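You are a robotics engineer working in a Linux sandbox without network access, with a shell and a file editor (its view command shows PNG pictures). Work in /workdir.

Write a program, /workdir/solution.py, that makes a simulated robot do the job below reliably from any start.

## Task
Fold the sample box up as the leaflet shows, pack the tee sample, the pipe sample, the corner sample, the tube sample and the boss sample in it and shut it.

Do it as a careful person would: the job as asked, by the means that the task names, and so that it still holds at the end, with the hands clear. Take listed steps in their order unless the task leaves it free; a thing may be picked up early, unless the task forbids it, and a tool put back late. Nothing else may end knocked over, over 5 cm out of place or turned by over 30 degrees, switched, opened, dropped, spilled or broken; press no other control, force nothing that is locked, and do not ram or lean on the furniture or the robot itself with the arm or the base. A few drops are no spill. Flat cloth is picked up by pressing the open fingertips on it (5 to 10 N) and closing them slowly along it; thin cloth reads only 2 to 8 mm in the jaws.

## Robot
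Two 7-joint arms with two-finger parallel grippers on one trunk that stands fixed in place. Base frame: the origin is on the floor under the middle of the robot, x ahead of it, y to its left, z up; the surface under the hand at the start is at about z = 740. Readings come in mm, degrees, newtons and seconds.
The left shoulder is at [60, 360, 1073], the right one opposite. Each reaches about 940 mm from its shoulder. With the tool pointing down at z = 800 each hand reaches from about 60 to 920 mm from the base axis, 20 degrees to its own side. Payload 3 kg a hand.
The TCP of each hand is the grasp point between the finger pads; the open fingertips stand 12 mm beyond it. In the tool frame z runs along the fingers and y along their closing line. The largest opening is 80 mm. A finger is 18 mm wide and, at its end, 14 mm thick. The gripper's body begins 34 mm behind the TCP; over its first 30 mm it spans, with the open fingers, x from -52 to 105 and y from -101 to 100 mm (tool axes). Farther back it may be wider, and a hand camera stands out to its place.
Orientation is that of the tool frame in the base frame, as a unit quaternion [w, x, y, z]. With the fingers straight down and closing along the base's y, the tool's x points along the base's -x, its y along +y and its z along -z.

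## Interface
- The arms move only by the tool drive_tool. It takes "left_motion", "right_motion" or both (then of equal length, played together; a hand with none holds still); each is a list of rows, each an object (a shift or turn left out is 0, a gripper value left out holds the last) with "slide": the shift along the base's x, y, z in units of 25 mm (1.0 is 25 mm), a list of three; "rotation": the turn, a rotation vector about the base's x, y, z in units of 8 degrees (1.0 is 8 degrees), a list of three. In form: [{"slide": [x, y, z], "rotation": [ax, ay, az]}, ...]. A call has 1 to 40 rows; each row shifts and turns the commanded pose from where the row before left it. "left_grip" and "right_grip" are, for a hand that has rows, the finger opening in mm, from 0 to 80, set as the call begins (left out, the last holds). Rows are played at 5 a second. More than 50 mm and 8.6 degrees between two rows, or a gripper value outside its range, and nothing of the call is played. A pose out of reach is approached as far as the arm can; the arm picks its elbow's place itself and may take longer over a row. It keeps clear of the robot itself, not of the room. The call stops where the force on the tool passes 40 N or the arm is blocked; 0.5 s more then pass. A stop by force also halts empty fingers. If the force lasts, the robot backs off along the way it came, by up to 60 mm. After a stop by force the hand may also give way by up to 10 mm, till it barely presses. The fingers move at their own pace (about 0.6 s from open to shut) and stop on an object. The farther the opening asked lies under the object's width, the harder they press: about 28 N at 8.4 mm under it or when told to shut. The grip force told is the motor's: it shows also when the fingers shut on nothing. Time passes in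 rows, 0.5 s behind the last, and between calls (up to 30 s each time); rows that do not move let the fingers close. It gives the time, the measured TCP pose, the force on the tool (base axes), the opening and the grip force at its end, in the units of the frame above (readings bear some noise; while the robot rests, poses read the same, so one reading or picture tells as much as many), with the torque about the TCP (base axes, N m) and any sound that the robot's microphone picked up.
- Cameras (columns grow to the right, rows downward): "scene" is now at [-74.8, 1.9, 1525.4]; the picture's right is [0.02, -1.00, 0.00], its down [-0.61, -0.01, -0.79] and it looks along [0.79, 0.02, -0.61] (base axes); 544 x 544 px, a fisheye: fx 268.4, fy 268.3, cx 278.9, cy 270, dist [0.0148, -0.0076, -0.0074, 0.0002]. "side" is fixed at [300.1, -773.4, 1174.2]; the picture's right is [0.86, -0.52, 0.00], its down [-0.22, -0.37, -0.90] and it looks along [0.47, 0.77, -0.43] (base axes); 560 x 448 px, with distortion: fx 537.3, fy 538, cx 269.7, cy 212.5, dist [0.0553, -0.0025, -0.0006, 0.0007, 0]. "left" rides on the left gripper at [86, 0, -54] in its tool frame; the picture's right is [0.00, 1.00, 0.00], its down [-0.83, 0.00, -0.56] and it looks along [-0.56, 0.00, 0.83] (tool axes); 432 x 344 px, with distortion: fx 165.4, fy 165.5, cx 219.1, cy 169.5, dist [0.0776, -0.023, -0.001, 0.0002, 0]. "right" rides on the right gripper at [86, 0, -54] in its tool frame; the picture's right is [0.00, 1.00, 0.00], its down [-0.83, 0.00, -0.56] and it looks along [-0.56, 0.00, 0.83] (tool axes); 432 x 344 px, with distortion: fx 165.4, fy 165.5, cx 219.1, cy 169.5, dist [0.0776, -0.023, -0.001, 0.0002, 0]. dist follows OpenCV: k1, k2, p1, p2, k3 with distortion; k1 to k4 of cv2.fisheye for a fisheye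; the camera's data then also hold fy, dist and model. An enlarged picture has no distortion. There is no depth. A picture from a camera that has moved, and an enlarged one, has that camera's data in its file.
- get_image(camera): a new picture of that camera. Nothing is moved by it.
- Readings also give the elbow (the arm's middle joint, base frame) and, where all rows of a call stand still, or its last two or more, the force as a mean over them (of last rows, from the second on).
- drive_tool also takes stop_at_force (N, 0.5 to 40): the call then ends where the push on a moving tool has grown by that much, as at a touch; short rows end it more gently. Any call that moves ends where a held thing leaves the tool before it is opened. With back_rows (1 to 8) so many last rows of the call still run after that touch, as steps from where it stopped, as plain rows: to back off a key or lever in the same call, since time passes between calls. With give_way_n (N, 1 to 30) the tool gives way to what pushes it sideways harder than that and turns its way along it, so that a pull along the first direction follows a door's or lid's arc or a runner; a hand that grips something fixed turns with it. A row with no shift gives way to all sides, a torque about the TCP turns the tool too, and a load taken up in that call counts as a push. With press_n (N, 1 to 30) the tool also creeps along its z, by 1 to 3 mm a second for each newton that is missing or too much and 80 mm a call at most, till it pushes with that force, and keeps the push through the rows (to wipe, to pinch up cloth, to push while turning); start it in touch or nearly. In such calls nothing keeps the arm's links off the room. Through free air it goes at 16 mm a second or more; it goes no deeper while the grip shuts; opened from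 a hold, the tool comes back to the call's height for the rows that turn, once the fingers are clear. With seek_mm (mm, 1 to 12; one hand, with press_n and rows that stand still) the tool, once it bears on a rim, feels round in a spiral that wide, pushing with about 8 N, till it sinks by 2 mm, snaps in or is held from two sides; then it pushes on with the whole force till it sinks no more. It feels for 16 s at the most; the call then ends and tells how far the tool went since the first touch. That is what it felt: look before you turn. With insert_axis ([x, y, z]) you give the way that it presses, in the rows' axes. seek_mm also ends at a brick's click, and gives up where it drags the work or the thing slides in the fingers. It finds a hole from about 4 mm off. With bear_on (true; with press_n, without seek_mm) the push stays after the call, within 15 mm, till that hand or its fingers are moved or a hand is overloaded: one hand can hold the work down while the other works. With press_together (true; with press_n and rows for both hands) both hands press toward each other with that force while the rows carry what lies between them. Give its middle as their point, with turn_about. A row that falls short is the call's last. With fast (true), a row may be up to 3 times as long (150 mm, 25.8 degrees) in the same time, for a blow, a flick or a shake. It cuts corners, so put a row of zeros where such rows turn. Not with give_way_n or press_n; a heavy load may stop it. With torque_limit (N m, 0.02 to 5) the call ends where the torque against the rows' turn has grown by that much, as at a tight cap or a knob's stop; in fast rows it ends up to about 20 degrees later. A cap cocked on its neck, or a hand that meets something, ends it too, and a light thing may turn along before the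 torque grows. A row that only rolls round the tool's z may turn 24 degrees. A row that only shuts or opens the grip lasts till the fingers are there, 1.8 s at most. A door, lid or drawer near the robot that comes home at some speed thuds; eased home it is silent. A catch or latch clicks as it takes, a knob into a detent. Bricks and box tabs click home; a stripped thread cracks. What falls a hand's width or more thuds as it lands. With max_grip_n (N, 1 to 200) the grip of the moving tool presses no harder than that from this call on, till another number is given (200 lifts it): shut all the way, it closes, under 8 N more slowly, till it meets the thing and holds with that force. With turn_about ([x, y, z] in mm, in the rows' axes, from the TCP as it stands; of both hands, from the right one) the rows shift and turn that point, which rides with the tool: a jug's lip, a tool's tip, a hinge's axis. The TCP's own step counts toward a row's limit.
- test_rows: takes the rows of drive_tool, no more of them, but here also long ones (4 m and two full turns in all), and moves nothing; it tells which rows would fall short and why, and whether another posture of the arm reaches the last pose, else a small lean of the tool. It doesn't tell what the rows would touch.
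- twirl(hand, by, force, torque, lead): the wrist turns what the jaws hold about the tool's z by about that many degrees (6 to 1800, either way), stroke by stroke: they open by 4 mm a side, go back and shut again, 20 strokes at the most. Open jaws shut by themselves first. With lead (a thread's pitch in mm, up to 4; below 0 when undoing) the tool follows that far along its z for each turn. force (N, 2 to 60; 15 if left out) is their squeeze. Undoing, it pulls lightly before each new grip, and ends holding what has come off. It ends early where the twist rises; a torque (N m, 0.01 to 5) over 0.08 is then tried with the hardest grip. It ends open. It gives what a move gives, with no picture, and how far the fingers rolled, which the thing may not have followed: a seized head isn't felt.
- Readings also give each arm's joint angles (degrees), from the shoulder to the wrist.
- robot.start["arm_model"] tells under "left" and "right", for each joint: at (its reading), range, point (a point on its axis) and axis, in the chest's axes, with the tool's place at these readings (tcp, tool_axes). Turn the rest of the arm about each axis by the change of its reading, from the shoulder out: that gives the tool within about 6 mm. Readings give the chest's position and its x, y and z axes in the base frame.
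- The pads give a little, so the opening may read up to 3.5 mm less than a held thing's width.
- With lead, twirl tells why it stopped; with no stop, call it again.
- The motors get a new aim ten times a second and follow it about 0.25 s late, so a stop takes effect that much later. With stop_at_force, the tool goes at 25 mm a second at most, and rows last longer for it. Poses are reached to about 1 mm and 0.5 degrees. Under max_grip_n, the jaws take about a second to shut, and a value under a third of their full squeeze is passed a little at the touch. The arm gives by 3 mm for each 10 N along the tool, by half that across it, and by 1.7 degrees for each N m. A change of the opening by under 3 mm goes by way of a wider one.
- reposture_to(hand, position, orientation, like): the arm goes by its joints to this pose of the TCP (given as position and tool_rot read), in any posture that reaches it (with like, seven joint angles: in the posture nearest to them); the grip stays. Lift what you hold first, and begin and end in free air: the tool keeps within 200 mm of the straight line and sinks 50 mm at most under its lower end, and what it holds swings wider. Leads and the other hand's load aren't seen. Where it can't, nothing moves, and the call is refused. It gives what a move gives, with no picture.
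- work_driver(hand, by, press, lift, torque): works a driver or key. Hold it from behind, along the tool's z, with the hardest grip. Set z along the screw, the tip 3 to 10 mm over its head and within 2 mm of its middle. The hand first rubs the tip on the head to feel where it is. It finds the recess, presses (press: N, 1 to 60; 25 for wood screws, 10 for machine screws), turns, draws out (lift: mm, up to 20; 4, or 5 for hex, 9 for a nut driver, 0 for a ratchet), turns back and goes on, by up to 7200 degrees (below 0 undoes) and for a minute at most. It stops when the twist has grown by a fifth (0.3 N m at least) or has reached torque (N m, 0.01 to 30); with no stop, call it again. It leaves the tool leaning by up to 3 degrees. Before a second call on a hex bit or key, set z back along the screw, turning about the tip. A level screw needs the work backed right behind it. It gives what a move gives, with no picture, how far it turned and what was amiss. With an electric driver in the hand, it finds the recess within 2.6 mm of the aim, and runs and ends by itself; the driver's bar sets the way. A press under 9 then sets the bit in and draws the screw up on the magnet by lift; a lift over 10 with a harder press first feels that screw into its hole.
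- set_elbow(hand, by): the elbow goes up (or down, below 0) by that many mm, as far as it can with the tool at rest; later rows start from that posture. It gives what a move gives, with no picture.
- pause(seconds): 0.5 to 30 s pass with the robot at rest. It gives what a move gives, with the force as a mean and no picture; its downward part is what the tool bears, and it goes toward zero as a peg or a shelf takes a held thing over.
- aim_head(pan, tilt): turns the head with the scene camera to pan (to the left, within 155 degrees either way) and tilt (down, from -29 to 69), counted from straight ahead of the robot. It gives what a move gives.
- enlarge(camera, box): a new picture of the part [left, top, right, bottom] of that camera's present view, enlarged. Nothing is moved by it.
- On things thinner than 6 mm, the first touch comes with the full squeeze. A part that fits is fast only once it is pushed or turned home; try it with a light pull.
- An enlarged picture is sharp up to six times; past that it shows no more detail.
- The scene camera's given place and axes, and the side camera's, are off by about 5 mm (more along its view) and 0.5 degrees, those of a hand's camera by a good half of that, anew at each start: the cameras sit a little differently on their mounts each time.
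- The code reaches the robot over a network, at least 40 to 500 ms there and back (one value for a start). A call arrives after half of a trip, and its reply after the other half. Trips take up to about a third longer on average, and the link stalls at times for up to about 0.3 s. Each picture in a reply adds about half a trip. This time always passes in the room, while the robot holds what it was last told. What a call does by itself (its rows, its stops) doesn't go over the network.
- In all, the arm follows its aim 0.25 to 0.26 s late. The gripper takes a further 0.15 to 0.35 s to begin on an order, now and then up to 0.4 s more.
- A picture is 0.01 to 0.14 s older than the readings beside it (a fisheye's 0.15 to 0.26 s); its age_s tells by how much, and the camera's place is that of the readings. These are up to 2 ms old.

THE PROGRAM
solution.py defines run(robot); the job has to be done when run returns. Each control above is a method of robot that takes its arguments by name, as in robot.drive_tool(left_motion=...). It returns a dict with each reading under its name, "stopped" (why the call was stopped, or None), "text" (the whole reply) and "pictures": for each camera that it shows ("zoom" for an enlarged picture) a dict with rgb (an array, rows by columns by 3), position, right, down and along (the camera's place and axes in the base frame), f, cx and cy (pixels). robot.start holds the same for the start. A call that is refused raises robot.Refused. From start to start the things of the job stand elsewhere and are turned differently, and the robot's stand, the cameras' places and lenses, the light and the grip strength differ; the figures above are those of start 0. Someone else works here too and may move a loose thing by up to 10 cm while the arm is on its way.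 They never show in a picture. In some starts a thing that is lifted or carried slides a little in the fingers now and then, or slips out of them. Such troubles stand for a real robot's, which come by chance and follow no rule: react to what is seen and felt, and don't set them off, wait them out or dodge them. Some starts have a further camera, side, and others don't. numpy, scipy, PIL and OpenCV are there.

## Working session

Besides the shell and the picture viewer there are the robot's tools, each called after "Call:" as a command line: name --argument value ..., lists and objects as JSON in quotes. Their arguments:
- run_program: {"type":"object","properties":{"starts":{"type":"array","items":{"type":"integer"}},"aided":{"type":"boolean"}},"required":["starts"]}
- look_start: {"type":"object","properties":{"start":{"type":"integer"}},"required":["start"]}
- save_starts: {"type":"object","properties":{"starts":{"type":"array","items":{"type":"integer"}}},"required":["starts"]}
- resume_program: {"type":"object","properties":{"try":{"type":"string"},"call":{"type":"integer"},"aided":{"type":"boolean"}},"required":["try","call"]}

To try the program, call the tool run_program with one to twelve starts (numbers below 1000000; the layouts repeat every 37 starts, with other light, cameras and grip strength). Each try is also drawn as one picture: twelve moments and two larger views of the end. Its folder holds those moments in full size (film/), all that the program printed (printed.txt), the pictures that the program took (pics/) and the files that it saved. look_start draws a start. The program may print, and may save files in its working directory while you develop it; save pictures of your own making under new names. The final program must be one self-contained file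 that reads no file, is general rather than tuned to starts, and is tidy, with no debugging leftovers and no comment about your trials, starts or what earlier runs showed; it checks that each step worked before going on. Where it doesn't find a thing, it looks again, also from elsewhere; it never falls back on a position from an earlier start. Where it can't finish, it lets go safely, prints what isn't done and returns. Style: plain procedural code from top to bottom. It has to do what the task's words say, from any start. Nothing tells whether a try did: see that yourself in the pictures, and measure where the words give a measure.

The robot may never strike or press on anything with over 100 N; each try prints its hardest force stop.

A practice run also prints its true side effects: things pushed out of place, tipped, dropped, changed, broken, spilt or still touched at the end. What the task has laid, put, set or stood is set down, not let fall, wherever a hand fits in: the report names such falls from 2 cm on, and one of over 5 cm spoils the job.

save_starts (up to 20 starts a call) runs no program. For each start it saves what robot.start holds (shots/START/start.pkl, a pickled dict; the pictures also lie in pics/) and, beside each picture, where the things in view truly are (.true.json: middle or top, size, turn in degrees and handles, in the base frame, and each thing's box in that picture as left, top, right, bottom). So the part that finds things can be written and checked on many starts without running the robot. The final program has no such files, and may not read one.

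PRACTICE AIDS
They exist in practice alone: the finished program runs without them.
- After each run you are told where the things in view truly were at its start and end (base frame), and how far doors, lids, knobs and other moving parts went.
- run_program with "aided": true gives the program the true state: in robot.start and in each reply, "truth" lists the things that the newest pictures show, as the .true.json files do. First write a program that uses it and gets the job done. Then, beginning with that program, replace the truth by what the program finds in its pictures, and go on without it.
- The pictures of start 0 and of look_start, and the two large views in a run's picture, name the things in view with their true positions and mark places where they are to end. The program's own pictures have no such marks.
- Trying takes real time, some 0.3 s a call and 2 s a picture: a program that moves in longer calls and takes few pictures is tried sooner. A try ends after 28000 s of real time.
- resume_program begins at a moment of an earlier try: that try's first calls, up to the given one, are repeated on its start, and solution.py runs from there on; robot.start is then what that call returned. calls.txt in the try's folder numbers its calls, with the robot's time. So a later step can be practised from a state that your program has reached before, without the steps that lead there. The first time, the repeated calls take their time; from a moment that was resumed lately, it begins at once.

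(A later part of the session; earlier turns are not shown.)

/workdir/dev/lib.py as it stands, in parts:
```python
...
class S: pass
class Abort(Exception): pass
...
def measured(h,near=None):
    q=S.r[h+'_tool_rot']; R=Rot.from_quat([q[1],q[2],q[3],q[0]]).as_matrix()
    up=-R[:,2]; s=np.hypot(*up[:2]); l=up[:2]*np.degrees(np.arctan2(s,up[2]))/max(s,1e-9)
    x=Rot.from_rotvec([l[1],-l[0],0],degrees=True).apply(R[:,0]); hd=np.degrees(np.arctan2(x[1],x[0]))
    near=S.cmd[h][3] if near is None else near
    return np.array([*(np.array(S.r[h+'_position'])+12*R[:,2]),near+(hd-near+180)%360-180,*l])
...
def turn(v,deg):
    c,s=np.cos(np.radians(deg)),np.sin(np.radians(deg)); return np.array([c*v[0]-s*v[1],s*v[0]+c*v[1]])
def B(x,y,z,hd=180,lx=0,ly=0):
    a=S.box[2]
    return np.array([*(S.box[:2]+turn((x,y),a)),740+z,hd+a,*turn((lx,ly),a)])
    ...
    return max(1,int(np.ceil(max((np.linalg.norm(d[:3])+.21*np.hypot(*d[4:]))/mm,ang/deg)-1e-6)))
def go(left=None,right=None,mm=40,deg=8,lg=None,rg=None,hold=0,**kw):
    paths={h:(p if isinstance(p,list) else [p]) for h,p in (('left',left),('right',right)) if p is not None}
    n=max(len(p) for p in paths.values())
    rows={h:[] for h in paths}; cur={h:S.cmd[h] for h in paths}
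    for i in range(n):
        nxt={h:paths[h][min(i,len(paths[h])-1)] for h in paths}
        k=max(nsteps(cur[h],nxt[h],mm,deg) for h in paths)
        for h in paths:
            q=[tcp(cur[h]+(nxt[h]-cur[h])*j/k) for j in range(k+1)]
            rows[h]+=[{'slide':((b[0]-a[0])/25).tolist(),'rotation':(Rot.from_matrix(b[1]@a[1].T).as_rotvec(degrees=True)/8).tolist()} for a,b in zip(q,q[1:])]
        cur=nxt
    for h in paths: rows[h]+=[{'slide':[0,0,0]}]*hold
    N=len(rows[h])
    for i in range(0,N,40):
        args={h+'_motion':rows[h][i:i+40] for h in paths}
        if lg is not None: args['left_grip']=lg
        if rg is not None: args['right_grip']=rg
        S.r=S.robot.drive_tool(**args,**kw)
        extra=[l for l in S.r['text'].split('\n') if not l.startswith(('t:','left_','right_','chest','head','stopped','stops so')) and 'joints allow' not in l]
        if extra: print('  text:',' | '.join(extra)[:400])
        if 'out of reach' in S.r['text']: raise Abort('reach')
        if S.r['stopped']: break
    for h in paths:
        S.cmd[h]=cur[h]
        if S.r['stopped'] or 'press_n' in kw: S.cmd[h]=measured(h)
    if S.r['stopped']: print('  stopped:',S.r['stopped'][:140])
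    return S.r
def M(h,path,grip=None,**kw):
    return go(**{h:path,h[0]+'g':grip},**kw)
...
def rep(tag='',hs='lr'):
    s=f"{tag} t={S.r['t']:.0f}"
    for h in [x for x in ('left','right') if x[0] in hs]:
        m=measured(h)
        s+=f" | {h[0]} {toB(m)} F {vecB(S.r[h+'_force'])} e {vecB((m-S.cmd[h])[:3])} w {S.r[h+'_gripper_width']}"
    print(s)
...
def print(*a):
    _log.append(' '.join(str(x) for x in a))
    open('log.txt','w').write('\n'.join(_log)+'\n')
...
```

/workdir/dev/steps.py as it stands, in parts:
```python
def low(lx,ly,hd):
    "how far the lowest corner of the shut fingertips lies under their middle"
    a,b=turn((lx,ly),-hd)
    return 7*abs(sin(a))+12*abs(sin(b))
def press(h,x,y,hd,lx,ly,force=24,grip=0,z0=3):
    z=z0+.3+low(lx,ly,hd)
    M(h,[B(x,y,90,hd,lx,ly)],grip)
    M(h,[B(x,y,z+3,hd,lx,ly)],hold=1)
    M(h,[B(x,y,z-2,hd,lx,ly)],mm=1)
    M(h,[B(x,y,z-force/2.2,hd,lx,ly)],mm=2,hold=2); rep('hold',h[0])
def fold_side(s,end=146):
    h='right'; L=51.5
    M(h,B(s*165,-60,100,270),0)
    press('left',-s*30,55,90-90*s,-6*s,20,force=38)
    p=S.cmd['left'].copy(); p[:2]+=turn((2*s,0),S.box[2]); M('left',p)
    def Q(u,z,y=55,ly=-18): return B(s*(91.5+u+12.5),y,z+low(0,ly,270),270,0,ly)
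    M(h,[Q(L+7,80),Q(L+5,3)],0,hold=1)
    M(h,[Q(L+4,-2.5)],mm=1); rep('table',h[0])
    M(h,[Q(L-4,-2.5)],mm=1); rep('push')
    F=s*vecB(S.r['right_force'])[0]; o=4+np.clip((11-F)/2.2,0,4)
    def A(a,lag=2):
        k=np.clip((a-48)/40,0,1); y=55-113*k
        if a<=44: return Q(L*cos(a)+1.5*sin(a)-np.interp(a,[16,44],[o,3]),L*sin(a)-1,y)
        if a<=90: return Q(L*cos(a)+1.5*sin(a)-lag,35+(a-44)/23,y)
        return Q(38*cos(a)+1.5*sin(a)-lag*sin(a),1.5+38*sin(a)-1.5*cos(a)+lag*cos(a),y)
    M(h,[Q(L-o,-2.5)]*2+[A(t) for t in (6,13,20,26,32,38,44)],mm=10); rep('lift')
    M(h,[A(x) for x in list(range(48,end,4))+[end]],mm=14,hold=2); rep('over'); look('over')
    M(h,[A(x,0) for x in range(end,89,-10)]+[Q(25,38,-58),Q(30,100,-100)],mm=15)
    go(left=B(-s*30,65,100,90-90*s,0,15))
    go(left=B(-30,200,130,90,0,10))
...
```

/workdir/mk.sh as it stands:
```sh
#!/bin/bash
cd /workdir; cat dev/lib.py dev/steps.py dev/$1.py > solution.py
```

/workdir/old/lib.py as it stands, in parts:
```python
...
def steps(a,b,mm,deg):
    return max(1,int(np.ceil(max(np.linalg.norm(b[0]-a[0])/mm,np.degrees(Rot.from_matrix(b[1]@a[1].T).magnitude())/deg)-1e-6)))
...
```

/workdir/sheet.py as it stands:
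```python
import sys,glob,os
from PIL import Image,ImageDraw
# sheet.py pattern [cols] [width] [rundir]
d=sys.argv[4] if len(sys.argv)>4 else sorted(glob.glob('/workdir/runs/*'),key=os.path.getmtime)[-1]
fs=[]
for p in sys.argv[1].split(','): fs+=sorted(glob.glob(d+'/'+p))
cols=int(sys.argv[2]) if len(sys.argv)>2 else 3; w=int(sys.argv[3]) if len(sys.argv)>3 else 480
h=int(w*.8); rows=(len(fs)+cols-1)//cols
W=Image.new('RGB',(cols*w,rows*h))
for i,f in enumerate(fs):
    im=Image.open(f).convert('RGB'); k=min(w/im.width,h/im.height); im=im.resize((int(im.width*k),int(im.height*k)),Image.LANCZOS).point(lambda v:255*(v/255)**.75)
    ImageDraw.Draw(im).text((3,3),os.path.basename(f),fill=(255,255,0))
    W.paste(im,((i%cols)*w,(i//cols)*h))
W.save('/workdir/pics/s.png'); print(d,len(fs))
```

Call:
run_program --starts '[10,12]' --aided true

```text
start 10: the program ran to its end; ended at 64 s after 31 calls; force stops 1, the hardest at 40 N; side effects: sample box is still touched; picture: runs/017_start10/film.png
truly, at the start (base frame, mm): sample box middle [580.0, -180.0, 741.0], turned -178.0 degrees; tee sample middle [473.0, 99.0, 755.0], turned 21.0 degrees; sample box inside top [580.0, -182.0, 743.0], turned -178.0 degrees; pipe sample middle [426.0, 270.0, 755.0], turned 73.0 degrees; corner sample middle [703.0, 52.0, 755.0], turned 73.0 degrees; tube sample middle [616.0, 116.0, 755.0], turned -82.0 degrees; boss sample middle [539.0, 154.0, 754.0], turned 12.0 degrees; sample box right side middle [463.0, -185.0, 741.0], turned to 0.0 degrees (shut 90.0, open 0.0); sample box right back ear middle [468.0, -292.0, 741.0], turned to 0.0 degrees (shut 90.0, open 0.0); sample box right front ear middle [458.0, -78.0, 741.0], turned to -0.0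 degrees (shut 90.0, open 0.0); sample box back wall middle [584.0, -288.0, 741.0], turned to -0.0 degrees (shut 90.0, open 0.0); sample box front wall middle [575.0, -73.0, 741.0], turned to -0.0 degrees (shut 90.0, open 0.0); sample box wall top middle [574.0, -44.0, 741.0], turned to -0.0 degrees (shut 90.0, open 0.0); sample box inner wall middle [573.0, -16.0, 741.0], turned to -0.0 degrees (shut 90.0, open 0.0); sample box left side middle [697.0, -175.0, 741.0], turned to 0.0 degrees (shut 90.0, open 0.0); sample box right lid wing middle [482.0, -397.0, 741.0], turned to 0.0 degrees (shut 90.0, open 0.0)
truly, at the end (base frame, mm): sample box middle [578.0, -181.0, 741.0], turned -179.0 degrees; tee sample middle [473.0, 99.0, 755.0], turned 21.0 degrees; sample box inside top [578.0, -183.0, 743.0], turned -179.0 degrees; pipe sample middle [426.0, 270.0, 755.0], turned 73.0 degrees; corner sample middle [703.0, 52.0, 755.0], turned 73.0 degrees; tube sample middle [616.0, 116.0, 755.0], turned -82.0 degrees; boss sample middle [539.0, 154.0, 754.0], turned 12.0 degrees; sample box front wall middle [577.0, -74.0, 742.0], turned to 0.1 degrees (shut 90.0, open 0.0); sample box wall top middle [576.0, -45.0, 742.0], turned to -0.0 degrees (shut 90.0, open 0.0); sample box left front ear middle [692.0, -73.0, 749.0], turned to 0.0 degrees (shut 90.0, open 0.0); sample box left side middle [694.0, -180.0, 749.0], turned to 17.1 degrees (shut 90.0, open 0.0); sample box inner wall middle [576.0, -17.0, 742.0], turned to -0.0 degrees (shut 90.0, open 0.0); sample box right side middle [460.0, -182.0, 742.0], turned to 0.1 degrees (shut 90.0, open 0.0); sample box right front ear middle [460.0, -75.0, 742.0], turned to 0.1 degrees (shut 90.0, open 0.0); sample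 box back wall middle [579.0, -289.0, 741.0], turned to 0.0 degrees (shut 90.0, open 0.0); sample box right back ear middle [462.0, -289.0, 742.0], turned to 0.0 degrees (shut 90.0, open 0.0)
truly, parts that move: sample box right side turns from 90 (shut) to 0 (open) degrees: 0 at the start, 0 to 0.1 on the way, 0.1 at the end; sample box right back ear turns from 90 (shut) to 0 (open) degrees: 0 at the start, 0 to 0 on the way, 0 at the end; sample box right front ear turns from 90 (shut) to 0 (open) degrees: -0 at the start, -0 to 0.1 on the way, 0.1 at the end; sample box back wall turns from 90 (shut) to 0 (open) degrees: -0 at the start, -0 to -0 on the way, 0 at the end; sample box front wall turns from 90 (shut) to 0 (open) degrees: -0 at the start, -0 to 0.1 on the way, 0.1 at the end; sample box wall top turns from 90 (shut) to 0 (open) degrees: -0 at the start, -0 to -0 on the way, -0 at the end; sample box inner wall turns from 90 (shut) to 0 (open) degrees: -0 at the start, -0 to -0 on the way, -0 at the end; sample box left side turns from 90 (shut) to 0 (open) degrees: 0 at the start, 0 to 42.2 on the way, 17.1 at the end

start 12: the program ran to its end; ended at 75 s after 31 calls; force stops 1, the hardest at 40 N; side effects: sample box is still touched; picture: runs/017_start12/film.png
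truly, at the start (base frame, mm): sample box middle [548.0, -118.0, 741.0], turned -177.0 degrees; tee sample middle [617.0, 182.0, 755.0], turned -72.0 degrees; sample box inside top [548.0, -119.0, 743.0], turned -177.0 degrees; pipe sample middle [503.0, 157.0, 755.0], turned 164.0 degrees; corner sample middle [608.0, 102.0, 755.0], turned 145.0 degrees; tube sample middle [712.0, 199.0, 755.0], turned 164.0 degrees; boss sample middle [488.0, 276.0, 754.0], turned -97.0 degrees; sample box front wall middle [542.0, -11.0, 741.0], turned to -0.0 degrees (shut 90.0, open 0.0); sample box back wall middle [554.0, -225.0, 741.0], turned to -0.0 degrees (shut 90.0, open 0.0); sample box right side middle [431.0, -125.0, 741.0], turned to 0.0 degrees (shut 90.0, open 0.0); sample box left side middle [665.0, -111.0, 741.0], turned to 0.0 degrees (shut 90.0, open 0.0); sample box wall top middle [540.0, 18.0, 741.0], turned to -0.0 degrees (shut 90.0, open 0.0); sample box right front ear middle [425.0, -17.0, 741.0], turned to -0.0 degrees (shut 90.0, open 0.0); sample box left front ear middle [659.0, -4.0, 741.0], turned to -0.0 degrees (shut 90.0, open 0.0); sample box inner wall middle [538.0, 47.0, 741.0], turned to -0.0 degrees (shut 90.0, open 0.0); sample box right back ear middle [438.0, -231.0, 741.0], turned to 0.0 degrees (shut 90.0, open 0.0)
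truly, at the end (base frame, mm): sample box middle [542.0, -119.0, 741.0], turned -177.0 degrees; tee sample middle [617.0, 182.0, 755.0], turned -72.0 degrees; sample box inside top [543.0, -121.0, 743.0], turned -177.0 degrees; pipe sample middle [503.0, 157.0, 755.0], turned 164.0 degrees; corner sample middle [608.0, 102.0, 755.0], turned 145.0 degrees; tube sample middle [712.0, 199.0, 755.0], turned 164.0 degrees; boss sample middle [488.0, 276.0, 754.0], turned -97.0 degrees; sample box front wall middle [537.0, -12.0, 742.0], turned to 0.1 degrees (shut 90.0, open 0.0); sample box wall top middle [536.0, 17.0, 742.0], turned to -0.0 degrees (shut 90.0, open 0.0); sample box left front ear middle [654.0, -6.0, 746.0], turned to 0.0 degrees (shut 90.0, open 0.0); sample box left side middle [659.0, -113.0, 746.0], turned to 10.5 degrees (shut 90.0, open 0.0); sample box right side middle [425.0, -125.0, 742.0], turned to 1.3 degrees (shut 90.0, open 0.0); sample box inner wall middle [534.0, 45.0, 742.0], turned to -0.0 degrees (shut 90.0, open 0.0); sample box right front ear middle [420.0, -18.0, 742.0], turned to 0.0 degrees (shut 90.0, open 0.0); sample box back wall middle [548.0, -226.0, 741.0], turned to 0.0 degrees (shut 90.0, open 0.0); sample box right back ear middle [431.0, -232.0, 742.0], turned to 0.0 degrees (shut 90.0, open 0.0)
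truly, parts that move: sample box front wall turns from 90 (shut) to 0 (open) degrees: -0 at the start, -0 to 0.1 on the way, 0.1 at the end; sample box back wall turns from 90 (shut) to 0 (open) degrees: -0 at the start, -0 to -0 on the way, 0 at the end; sample box right side turns from 90 (shut) to 0 (open) degrees: 0 at the start, 0 to 1.3 on the way, 1.3 at the end; sample box left side turns from 90 (shut) to 0 (open) degrees: 0 at the start, 0 to 10.5 on the way, 10.5 at the end; sample box wall top turns from 90 (shut) to 0 (open) degrees: -0 at the start, -0 to -0 on the way, -0 at the end; sample box right front ear turns from 90 (shut) to 0 (open) degrees: -0 at the start, -0 to -0 on the way, 0 at the end; sample box left front ear turns from 90 (shut) to 0 (open) degrees: -0 at the start, -0 to -0 on the way, 0 at the end; sample box inner wall turns from 90 (shut) to 0 (open) degrees: -0 at the start, -0 to -0 on the way, -0 at the end
```

```bash
cd /workdir; for d in $(ls -d runs/*|tail -2); do echo $d; cat $d/log.txt; done; python3 sheet.py 'v*.png' 4 450 $(ls -d runs/*start10|tail -1)
```

```text
runs/017_start10
hold t=14 | l [-30.7  53.5   5.5] F [-8.2  3.9 27.6] e [-0.7 -1.5 14.6] w 0.0
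table t=20 | r [161.   55.    3.1] F [-1.3  0.7  3.9] e [1.5 0.  3.4] w 0.0
push t=23 | l [-30.6  53.5   5.4] F [-12.5   6.8  30.5] e [-2.6 -1.5 14.5] w 0.0 | r [155.2  53.9   3.1] F [9.6 0.3 2.9] e [ 3.7 -1.1  3.4] w 0.0
lift t=25 | l [-30.6  53.5   5.4] F [-12.6   5.7  31.6] e [-2.6 -1.5 14.5] w 0.0 | r [142.2  53.2  37.2] F [ 6.6 -1.   0.4] e [ 3.1 -1.8  0.2] w 0.0
  stopped: stopped in row 3 (left hand): the force on the tool passed its limit at 40 N (the readings are from after the stop); the commanded pose is n
over t=26 | l [-30.1  52.4   8.4] F [-0.6 -0.4  5.5] e [-2.1 -2.6 17.5] w 0.0 | r [139.1  49.3  39.2] F [-0.5 -0.6 -0.6] e [0. 0. 0.] w 0.0
  [1 over] bw=0 fw=0 iw=-0 lbe=0 lfe=0 ls=17 rfe=0 rs=0 wt=-0 box [-2.1 -1.9  1. ] yaw -1 tilt 0
  [2 far] bw=-0 fw=0 iw=-0 lbe=0 llw=0 ls=17 l=0 rfe=0 wt=-0 box [-2.  -0.9  2. ] yaw -1 tilt 0
pinched t=43 | r [91.6  1.1 32.9] F [ 0.2 -0.7 -0.2] e [0.1 1.1 0.9] w 0.2
  [3 pinched] bw=-0 fw=0 iw=-0 lbe=0 lfe=0 ls=17 rfe=0 rs=0 wt=-0 box [0. 0. 2.] yaw 0 tilt 0
moved t=46 | r [90.6  1.  32.7] F [-1.1 -0.5 -0.2] e [-0.9  1.   0.7] w 0.2
  [4 moved] bw=-0 fw=0 iw=-0 lbe=0 ls=17 l=0 rbe=0 rs=0 wt=-0 box [78. 49.  2.] yaw 1 tilt 0
hold t=61 | l [28.  52.5  7.9] F [-0.  -0.7  4.7] e [-2.  -2.5 17. ] w 0.0
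  text: right hand out of reach, approached as far as the arm can: row 4 (row 4: the arm would meet the other arm; short by 9.0 mm and 2.0 degrees)
ABORT reach
  [5 abort] bw=0 fw=0 iw=-0 lfe=0 ls=17 rbe=0 rfe=0 rs=0 wt=-0 box [0. 0. 1.] yaw 0 tilt 0
runs/017_start12
hold t=16 | l [-28.8  53.4   5.6] F [-6.6  5.5 30.4] e [ 1.2 -1.6 14.7] w 0.0
  stopped: stopped in row 7 (right hand): the force on the tool passed its limit at 40 N (the readings are from after the stop); the commanded pose is 
table t=21 | r [160.   56.1   3.1] F [5.3 1.2 6.8] e [0.5 1.1 3.4] w 0.1
push t=24 | l [-29.5  53.2   7.5] F [-2.4  0.5  5.5] e [-1.5 -1.8 16.6] w 0.0 | r [153.8  55.7   3.1] F [8.4 1.6 5.2] e [2.3 0.7 3.4] w 0.1
lift t=27 | l [-29.2  53.1   7.5] F [-2.3  0.6  5.7] e [-1.2 -1.9 16.6] w 0.0 | r [138.   55.   37.7] F [-0.8 -0.7 -0.8] e [-1.   0.   0.7] w 0.1
over t=34 | l [-28.9  53.    7.5] F [-1.6  0.2  5.5] e [-0.9 -2.  16.6] w 0.0 | r [ 70.3 -58.2  24. ] F [-0.6  0.6 -0.4] e [-1.9 -0.2 -0.5] w 0.1
  [1 over] bw=0 fw=0 iw=-0 lbe=0 lfe=0 ls=10 rfe=0 rs=1 wt=-0 box [-5.  -0.7  1. ] yaw 0 tilt 0
  [2 far] bw=-0 fw=0 iw=-0 lbe=0 llw=0 ls=10 l=0 rfe=0 wt=-0 box [-5.  -0.7  2. ] yaw 0 tilt 0
pinched t=49 | r [89.2  1.  31.8] F [-0.1 -0.4  0.1] e [-2.3  1.  -0.2] w 0.1
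  [3 pinched] bw=-0 fw=0 iw=-0 lbe=0 lfe=0 ls=10 rfe=0 rs=1 wt=-0 box [0. 0. 2.] yaw 0 tilt 0
moved t=54 | r [89.5  0.6 32.9] F [0.  0.3 0.5] e [-2.   0.6  0.9] w 0.1
  [4 moved] bw=-0 fw=0 iw=-0 lbe=0 llw=0 ls=10 l=0 rbe=0 wt=-0 box [ 43. 111.   2.] yaw 3 tilt 0
hold t=71 | l [29.8 53.7  7.3] F [-3.   1.8  6.3] e [-0.2 -1.3 16.4] w 0.0
  text: right hand out of reach, approached as far as the arm can: row 4 (row 4: the arm would meet the other arm; short by 21.0 mm and 3.0 degrees)
ABORT reach
  [5 abort] bw=0 fw=0 iw=-0 lfe=0 ls=10 rbe=0 rfe=0 rs=1 wt=-0 box [-1.   0.1  1. ] yaw 0 tilt 0
runs/017_start10 5
```

View /workdir/pics/s.png

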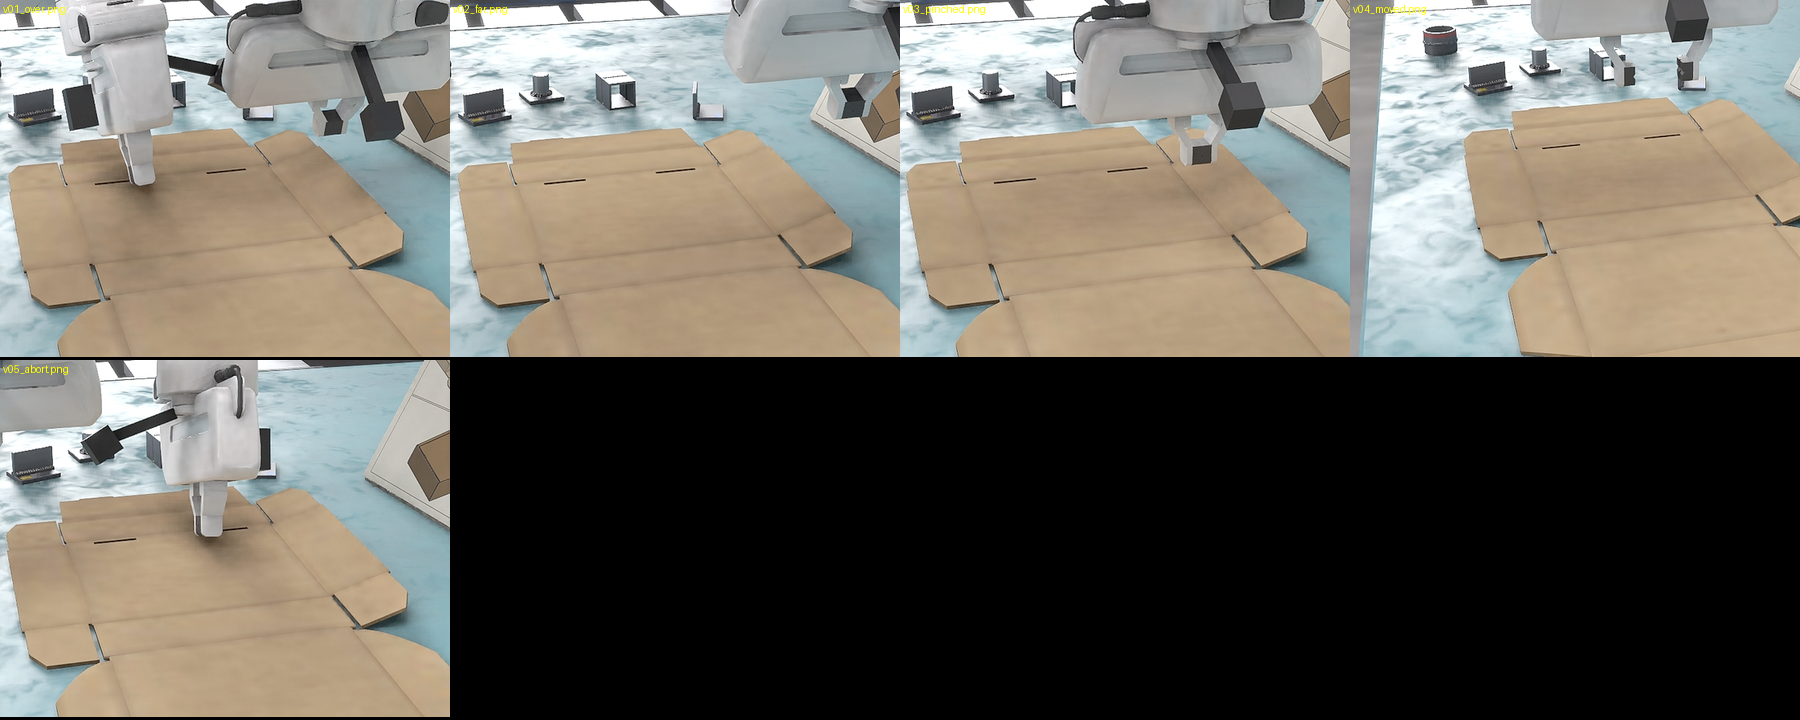

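```bash
cd /workdir
python3 - <<'EOF'
s=open('/workdir/dev/lib.py').read()
s=s.replace("""    if S.r['stopped']: print('  stopped:',S.r['stopped'][:140])
""","""    if S.r['stopped']:
        print('  stopped:',S.r['stopped'][:90])
        for h in S.cmd:
            if h not in paths and np.linalg.norm(S.r[h+'_force'])<10 and np.linalg.norm((measured(h)-S.cmd[h])[:3])>5: S.cmd[h]=measured(h)
        if not soft: raise Abort('stopped')
""").replace("hold=0,**kw):\n    paths","hold=0,soft=False,**kw):\n    paths")
open('/workdir/dev/lib.py','w').write(s)
s=open('/workdir/dev/steps.py').read()
s=s.replace("""    M(h,B(s*165,-60,100,270),0)
    press('left',-s*30,55,90-90*s,-6*s,20,force=38)
    p=S.cmd['left'].copy(); p[:2]+=turn((2*s,0),S.box[2]); M('left',p)
    def Q(u,z,y=55,ly=-18): return B(s*(91.5+u+12.5),y,z+low(0,ly,270),270,0,ly)
    M(h,[Q(L+7,80),Q(L+5,3)],0,hold=1)
    M(h,[Q(L+4,-2.5)],mm=1); rep('table',h[0])
""","""    def Q(u,z,y=20,ly=-18): return B(s*(91.5+u+12.5),y,z+low(0,ly,270),270,0,ly)
    M(h,[Q(L+7,90),Q(L+4,3.5)],0,hold=1)
    while M(h,[Q(L+4,-2.5)],mm=.5,soft=True)['stopped']: pass
    rep('table',h[0])
    press('left',-s*32,55,90-90*s,-6*s,20,force=30)
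    p=S.cmd['left'].copy(); p[:2]+=turn((1*s,0),S.box[2]); M('left',p)
""").replace("y=55-113*k","y=20-78*k").replace("(11-F)","(10-F)")
open('/workdir/dev/steps.py','w').write(s)
EOF
./mk.sh e7
```

```text
(no output)
```

Call:
run_program --starts '[10,29]' --aided true

```text
start 10: the program ran to its end; ended at 12 s after 4 calls; force stops 0; side effects: none; picture: runs/018_start10/film.png
truly, at the start (base frame, mm): sample box middle [580.0, -180.0, 741.0], turned -178.0 degrees; tee sample middle [473.0, 99.0, 755.0], turned 21.0 degrees; sample box inside top [580.0, -182.0, 743.0], turned -178.0 degrees; pipe sample middle [426.0, 270.0, 755.0], turned 73.0 degrees; corner sample middle [703.0, 52.0, 755.0], turned 73.0 degrees; tube sample middle [616.0, 116.0, 755.0], turned -82.0 degrees; boss sample middle [539.0, 154.0, 754.0], turned 12.0 degrees; sample box right side middle [463.0, -185.0, 741.0], turned to 0.0 degrees (shut 90.0, open 0.0); sample box right back ear middle [468.0, -292.0, 741.0], turned to 0.0 degrees (shut 90.0, open 0.0); sample box right front ear middle [458.0, -78.0, 741.0], turned to -0.0 degrees (shut 90.0, open 0.0); sample box back wall middle [584.0, -288.0, 741.0], turned to -0.0 degrees (shut 90.0, open 0.0); sample box front wall middle [575.0, -73.0, 741.0], turned to -0.0 degrees (shut 90.0, open 0.0); sample box wall top middle [574.0, -44.0, 741.0], turned to -0.0 degrees (shut 90.0, open 0.0); sample box inner wall middle [573.0, -16.0, 741.0], turned to -0.0 degrees (shut 90.0, open 0.0); sample box left side middle [697.0, -175.0, 741.0], turned to 0.0 degrees (shut 90.0, open 0.0); sample box right lid wing middle [482.0, -397.0, 741.0], turned to 0.0 degrees (shut 90.0, open 0.0)
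truly, at the end (base frame, mm): sample box middle [580.0, -180.0, 741.0], turned -178.0 degrees; tee sample middle [473.0, 99.0, 755.0], turned 21.0 degrees; sample box inside top [580.0, -182.0, 743.0], turned -178.0 degrees; pipe sample middle [426.0, 270.0, 755.0], turned 73.0 degrees; corner sample middle [703.0, 52.0, 755.0], turned 73.0 degrees; tube sample middle [616.0, 116.0, 755.0], turned -82.0 degrees; boss sample middle [539.0, 154.0, 754.0], turned 12.0 degrees; sample box left side middle [697.0, -175.0, 741.0], turned to 0.0 degrees (shut 90.0, open 0.0); sample box left front ear middle [692.0, -68.0, 741.0], turned to -0.0 degrees (shut 90.0, open 0.0); sample box left back ear middle [701.0, -282.0, 741.0], turned to 0.0 degrees (shut 90.0, open 0.0); sample box wall top middle [574.0, -44.0, 741.0], turned to -0.0 degrees (shut 90.0, open 0.0); sample box front wall middle [575.0, -73.0, 741.0], turned to -0.0 degrees (shut 90.0, open 0.0); sample box inner wall middle [573.0, -16.0, 741.0], turned to -0.0 degrees (shut 90.0, open 0.0); sample box right front ear middle [458.0, -78.0, 741.0], turned to -0.0 degrees (shut 90.0, open 0.0); leaflet middle [919.0, -194.0, 873.0], turned -82.0 degrees; sample box back wall middle [584.0, -288.0, 741.0], turned to -0.0 degrees (shut 90.0, open 0.0)
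truly, parts that move: sample box right side turns from 90 (shut) to 0 (open) degrees: 0 at the start, 0 to 0 on the way, 0 at the end; sample box right back ear turns from 90 (shut) to 0 (open) degrees: 0 at the start, 0 to 0 on the way, 0 at the end; sample box right front ear turns from 90 (shut) to 0 (open) degrees: -0 at the start, -0 to -0 on the way, -0 at the end; sample box back wall turns from 90 (shut) to 0 (open) degrees: -0 at the start, -0 to -0 on the way, -0 at the end; sample box front wall turns from 90 (shut) to 0 (open) degrees: -0 at the start, -0 to -0 on the way, -0 at the end; sample box wall top turns from 90 (shut) to 0 (open) degrees: -0 at the start, -0 to -0 on the way, -0 at the end; sample box inner wall turns from 90 (shut) to 0 (open) degrees: -0 at the start, -0 to -0 on the way, -0 at the end; sample box left side turns from 90 (shut) to 0 (open) degrees: 0 at the start, 0 to 0 on the way, 0 at the end

start 29: the program ran to its end; ended at 13 s after 4 calls; force stops 0; side effects: none; picture: runs/018_start29/film.png
truly, at the start (base frame, mm): sample box middle [620.0, -215.0, 741.0], turned 171.0 degrees; tee sample middle [785.0, 103.0, 755.0], turned -44.0 degrees; sample box inside top [619.0, -217.0, 743.0], turned 171.0 degrees; pipe sample middle [651.0, 98.0, 755.0], turned 74.0 degrees; corner sample middle [717.0, 198.0, 755.0], turned 1.0 degrees; tube sample middle [496.0, 219.0, 755.0], turned 68.0 degrees; boss sample middle [483.0, 128.0, 754.0], turned 120.0 degrees; sample box back wall middle [602.0, -321.0, 741.0], turned to -0.0 degrees (shut 90.0, open 0.0); sample box left back ear middle [717.0, -340.0, 741.0], turned to 0.0 degrees (shut 90.0, open 0.0); sample box left side middle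 [735.0, -234.0, 741.0], turned to 0.0 degrees (shut 90.0, open 0.0); sample box lid middle [585.0, -421.0, 741.0], turned to 0.0 degrees (shut 90.0, open 0.0); sample box right back ear middle [487.0, -301.0, 741.0], turned to 0.0 degrees (shut 90.0, open 0.0); sample box right side middle [504.0, -196.0, 741.0], turned to 0.0 degrees (shut 90.0, open 0.0); sample box front wall middle [637.0, -109.0, 741.0], turned to -0.0 degrees (shut 90.0, open 0.0); sample box left lid wing middle [690.0, -442.0, 741.0], turned to 0.0 degrees (shut 90.0, open 0.0); sample box left front ear middle [753.0, -128.0, 741.0], turned to -0.0 degrees (shut 90.0, open 0.0)
truly, at the end (base frame, mm): sample box middle [620.0, -215.0, 741.0], turned 171.0 degrees; tee sample middle [785.0, 103.0, 755.0], turned -44.0 degrees; sample box inside top [619.0, -217.0, 743.0], turned 171.0 degrees; pipe sample middle [651.0, 98.0, 755.0], turned 74.0 degrees; corner sample middle [717.0, 198.0, 755.0], turned 1.0 degrees; tube sample middle [496.0, 219.0, 755.0], turned 68.0 degrees; boss sample middle [483.0, 128.0, 754.0], turned 120.0 degrees; sample box left side middle [735.0, -234.0, 741.0], turned to 0.0 degrees (shut 90.0, open 0.0); sample box left front ear middle [753.0, -128.0, 741.0], turned to -0.0 degrees (shut 90.0, open 0.0); sample box front wall middle [637.0, -109.0, 741.0], turned to -0.0 degrees (shut 90.0, open 0.0); sample box left back ear middle [717.0, -340.0, 741.0], turned to 0.0 degrees (shut 90.0, open 0.0); sample box wall top middle [642.0, -81.0, 741.0], turned to -0.0 degrees (shut 90.0, open 0.0); sample box inner wall middle [647.0, -53.0, 741.0], turned to -0.0 degrees (shut 90.0, open 0.0); sample box right front ear middle [522.0, -90.0, 741.0], turned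 to -0.0 degrees (shut 90.0, open 0.0); leaflet middle [948.0, -250.0, 873.0], turned -84.0 degrees; sample box right side middle [504.0, -196.0, 741.0], turned to 0.0 degrees (shut 90.0, open 0.0)
truly, parts that move: sample box back wall turns from 90 (shut) to 0 (open) degrees: -0 at the start, -0 to -0 on the way, -0 at the end; sample box left back ear turns from 90 (shut) to 0 (open) degrees: 0 at the start, 0 to 0 on the way, 0 at the end; sample box left side turns from 90 (shut) to 0 (open) degrees: 0 at the start, 0 to 0 on the way, 0 at the end; sample box lid turns from 90 (shut) to 0 (open) degrees: 0 at the start, 0 to 0 on the way, 0 at the end; sample box right back ear turns from 90 (shut) to 0 (open) degrees: 0 at the start, 0 to 0 on the way, 0 at the end; sample box right side turns from 90 (shut) to 0 (open) degrees: 0 at the start, 0 to 0 on the way, 0 at the end; sample box front wall turns from 90 (shut) to 0 (open) degrees: -0 at the start, -0 to -0 on the way, -0 at the end; sample box left lid wing turns from 90 (shut) to 0 (open) degrees: 0 at the start, 0 to 0 on the way, 0 at the end
```

```bash
cd /workdir; for d in $(ls -d runs/*|tail -2); do echo $d; cat $d/log.txt; done; python3 sheet.py 'v*.png' 4 450 $(ls -d runs/*start10|tail -1)
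```

```text
runs/018_start10
table t=7 | r [159.2  19.4   2.8] F [-3.1 -2.4  6.8] e [-0.3 -0.6  3.1] w 0.0
  text: left hand out of reach, approached as far as the arm can: row 19 (row 19: the arm would meet the other arm; short by 10.0 mm and 5.0 degrees)
ABORT reach
  [1 abort] bw=-0 fw=-0 iw=-0 lbe=0 lfe=-0 ls=0 rfe=-0 wt=-0 box [0. 0. 1.] yaw 0 tilt 0
runs/018_start29
table t=7 | r [159.1  21.4   3.1] F [-3.6  0.   5.7] e [-0.4  1.4  3.4] w 0.3
  text: left hand out of reach, approached as far as the arm can: row 21 (row 21: the arm would meet the other arm; short by 8.0 mm and 3.0 degrees)
ABORT reach
  [1 abort] fw=-0 iw=-0 lbe=0 lfe=-0 ls=0 rfe=-0 rs=0 wt=-0 box [0. 0. 1.] yaw 0 tilt 0
runs/018_start10 1
```

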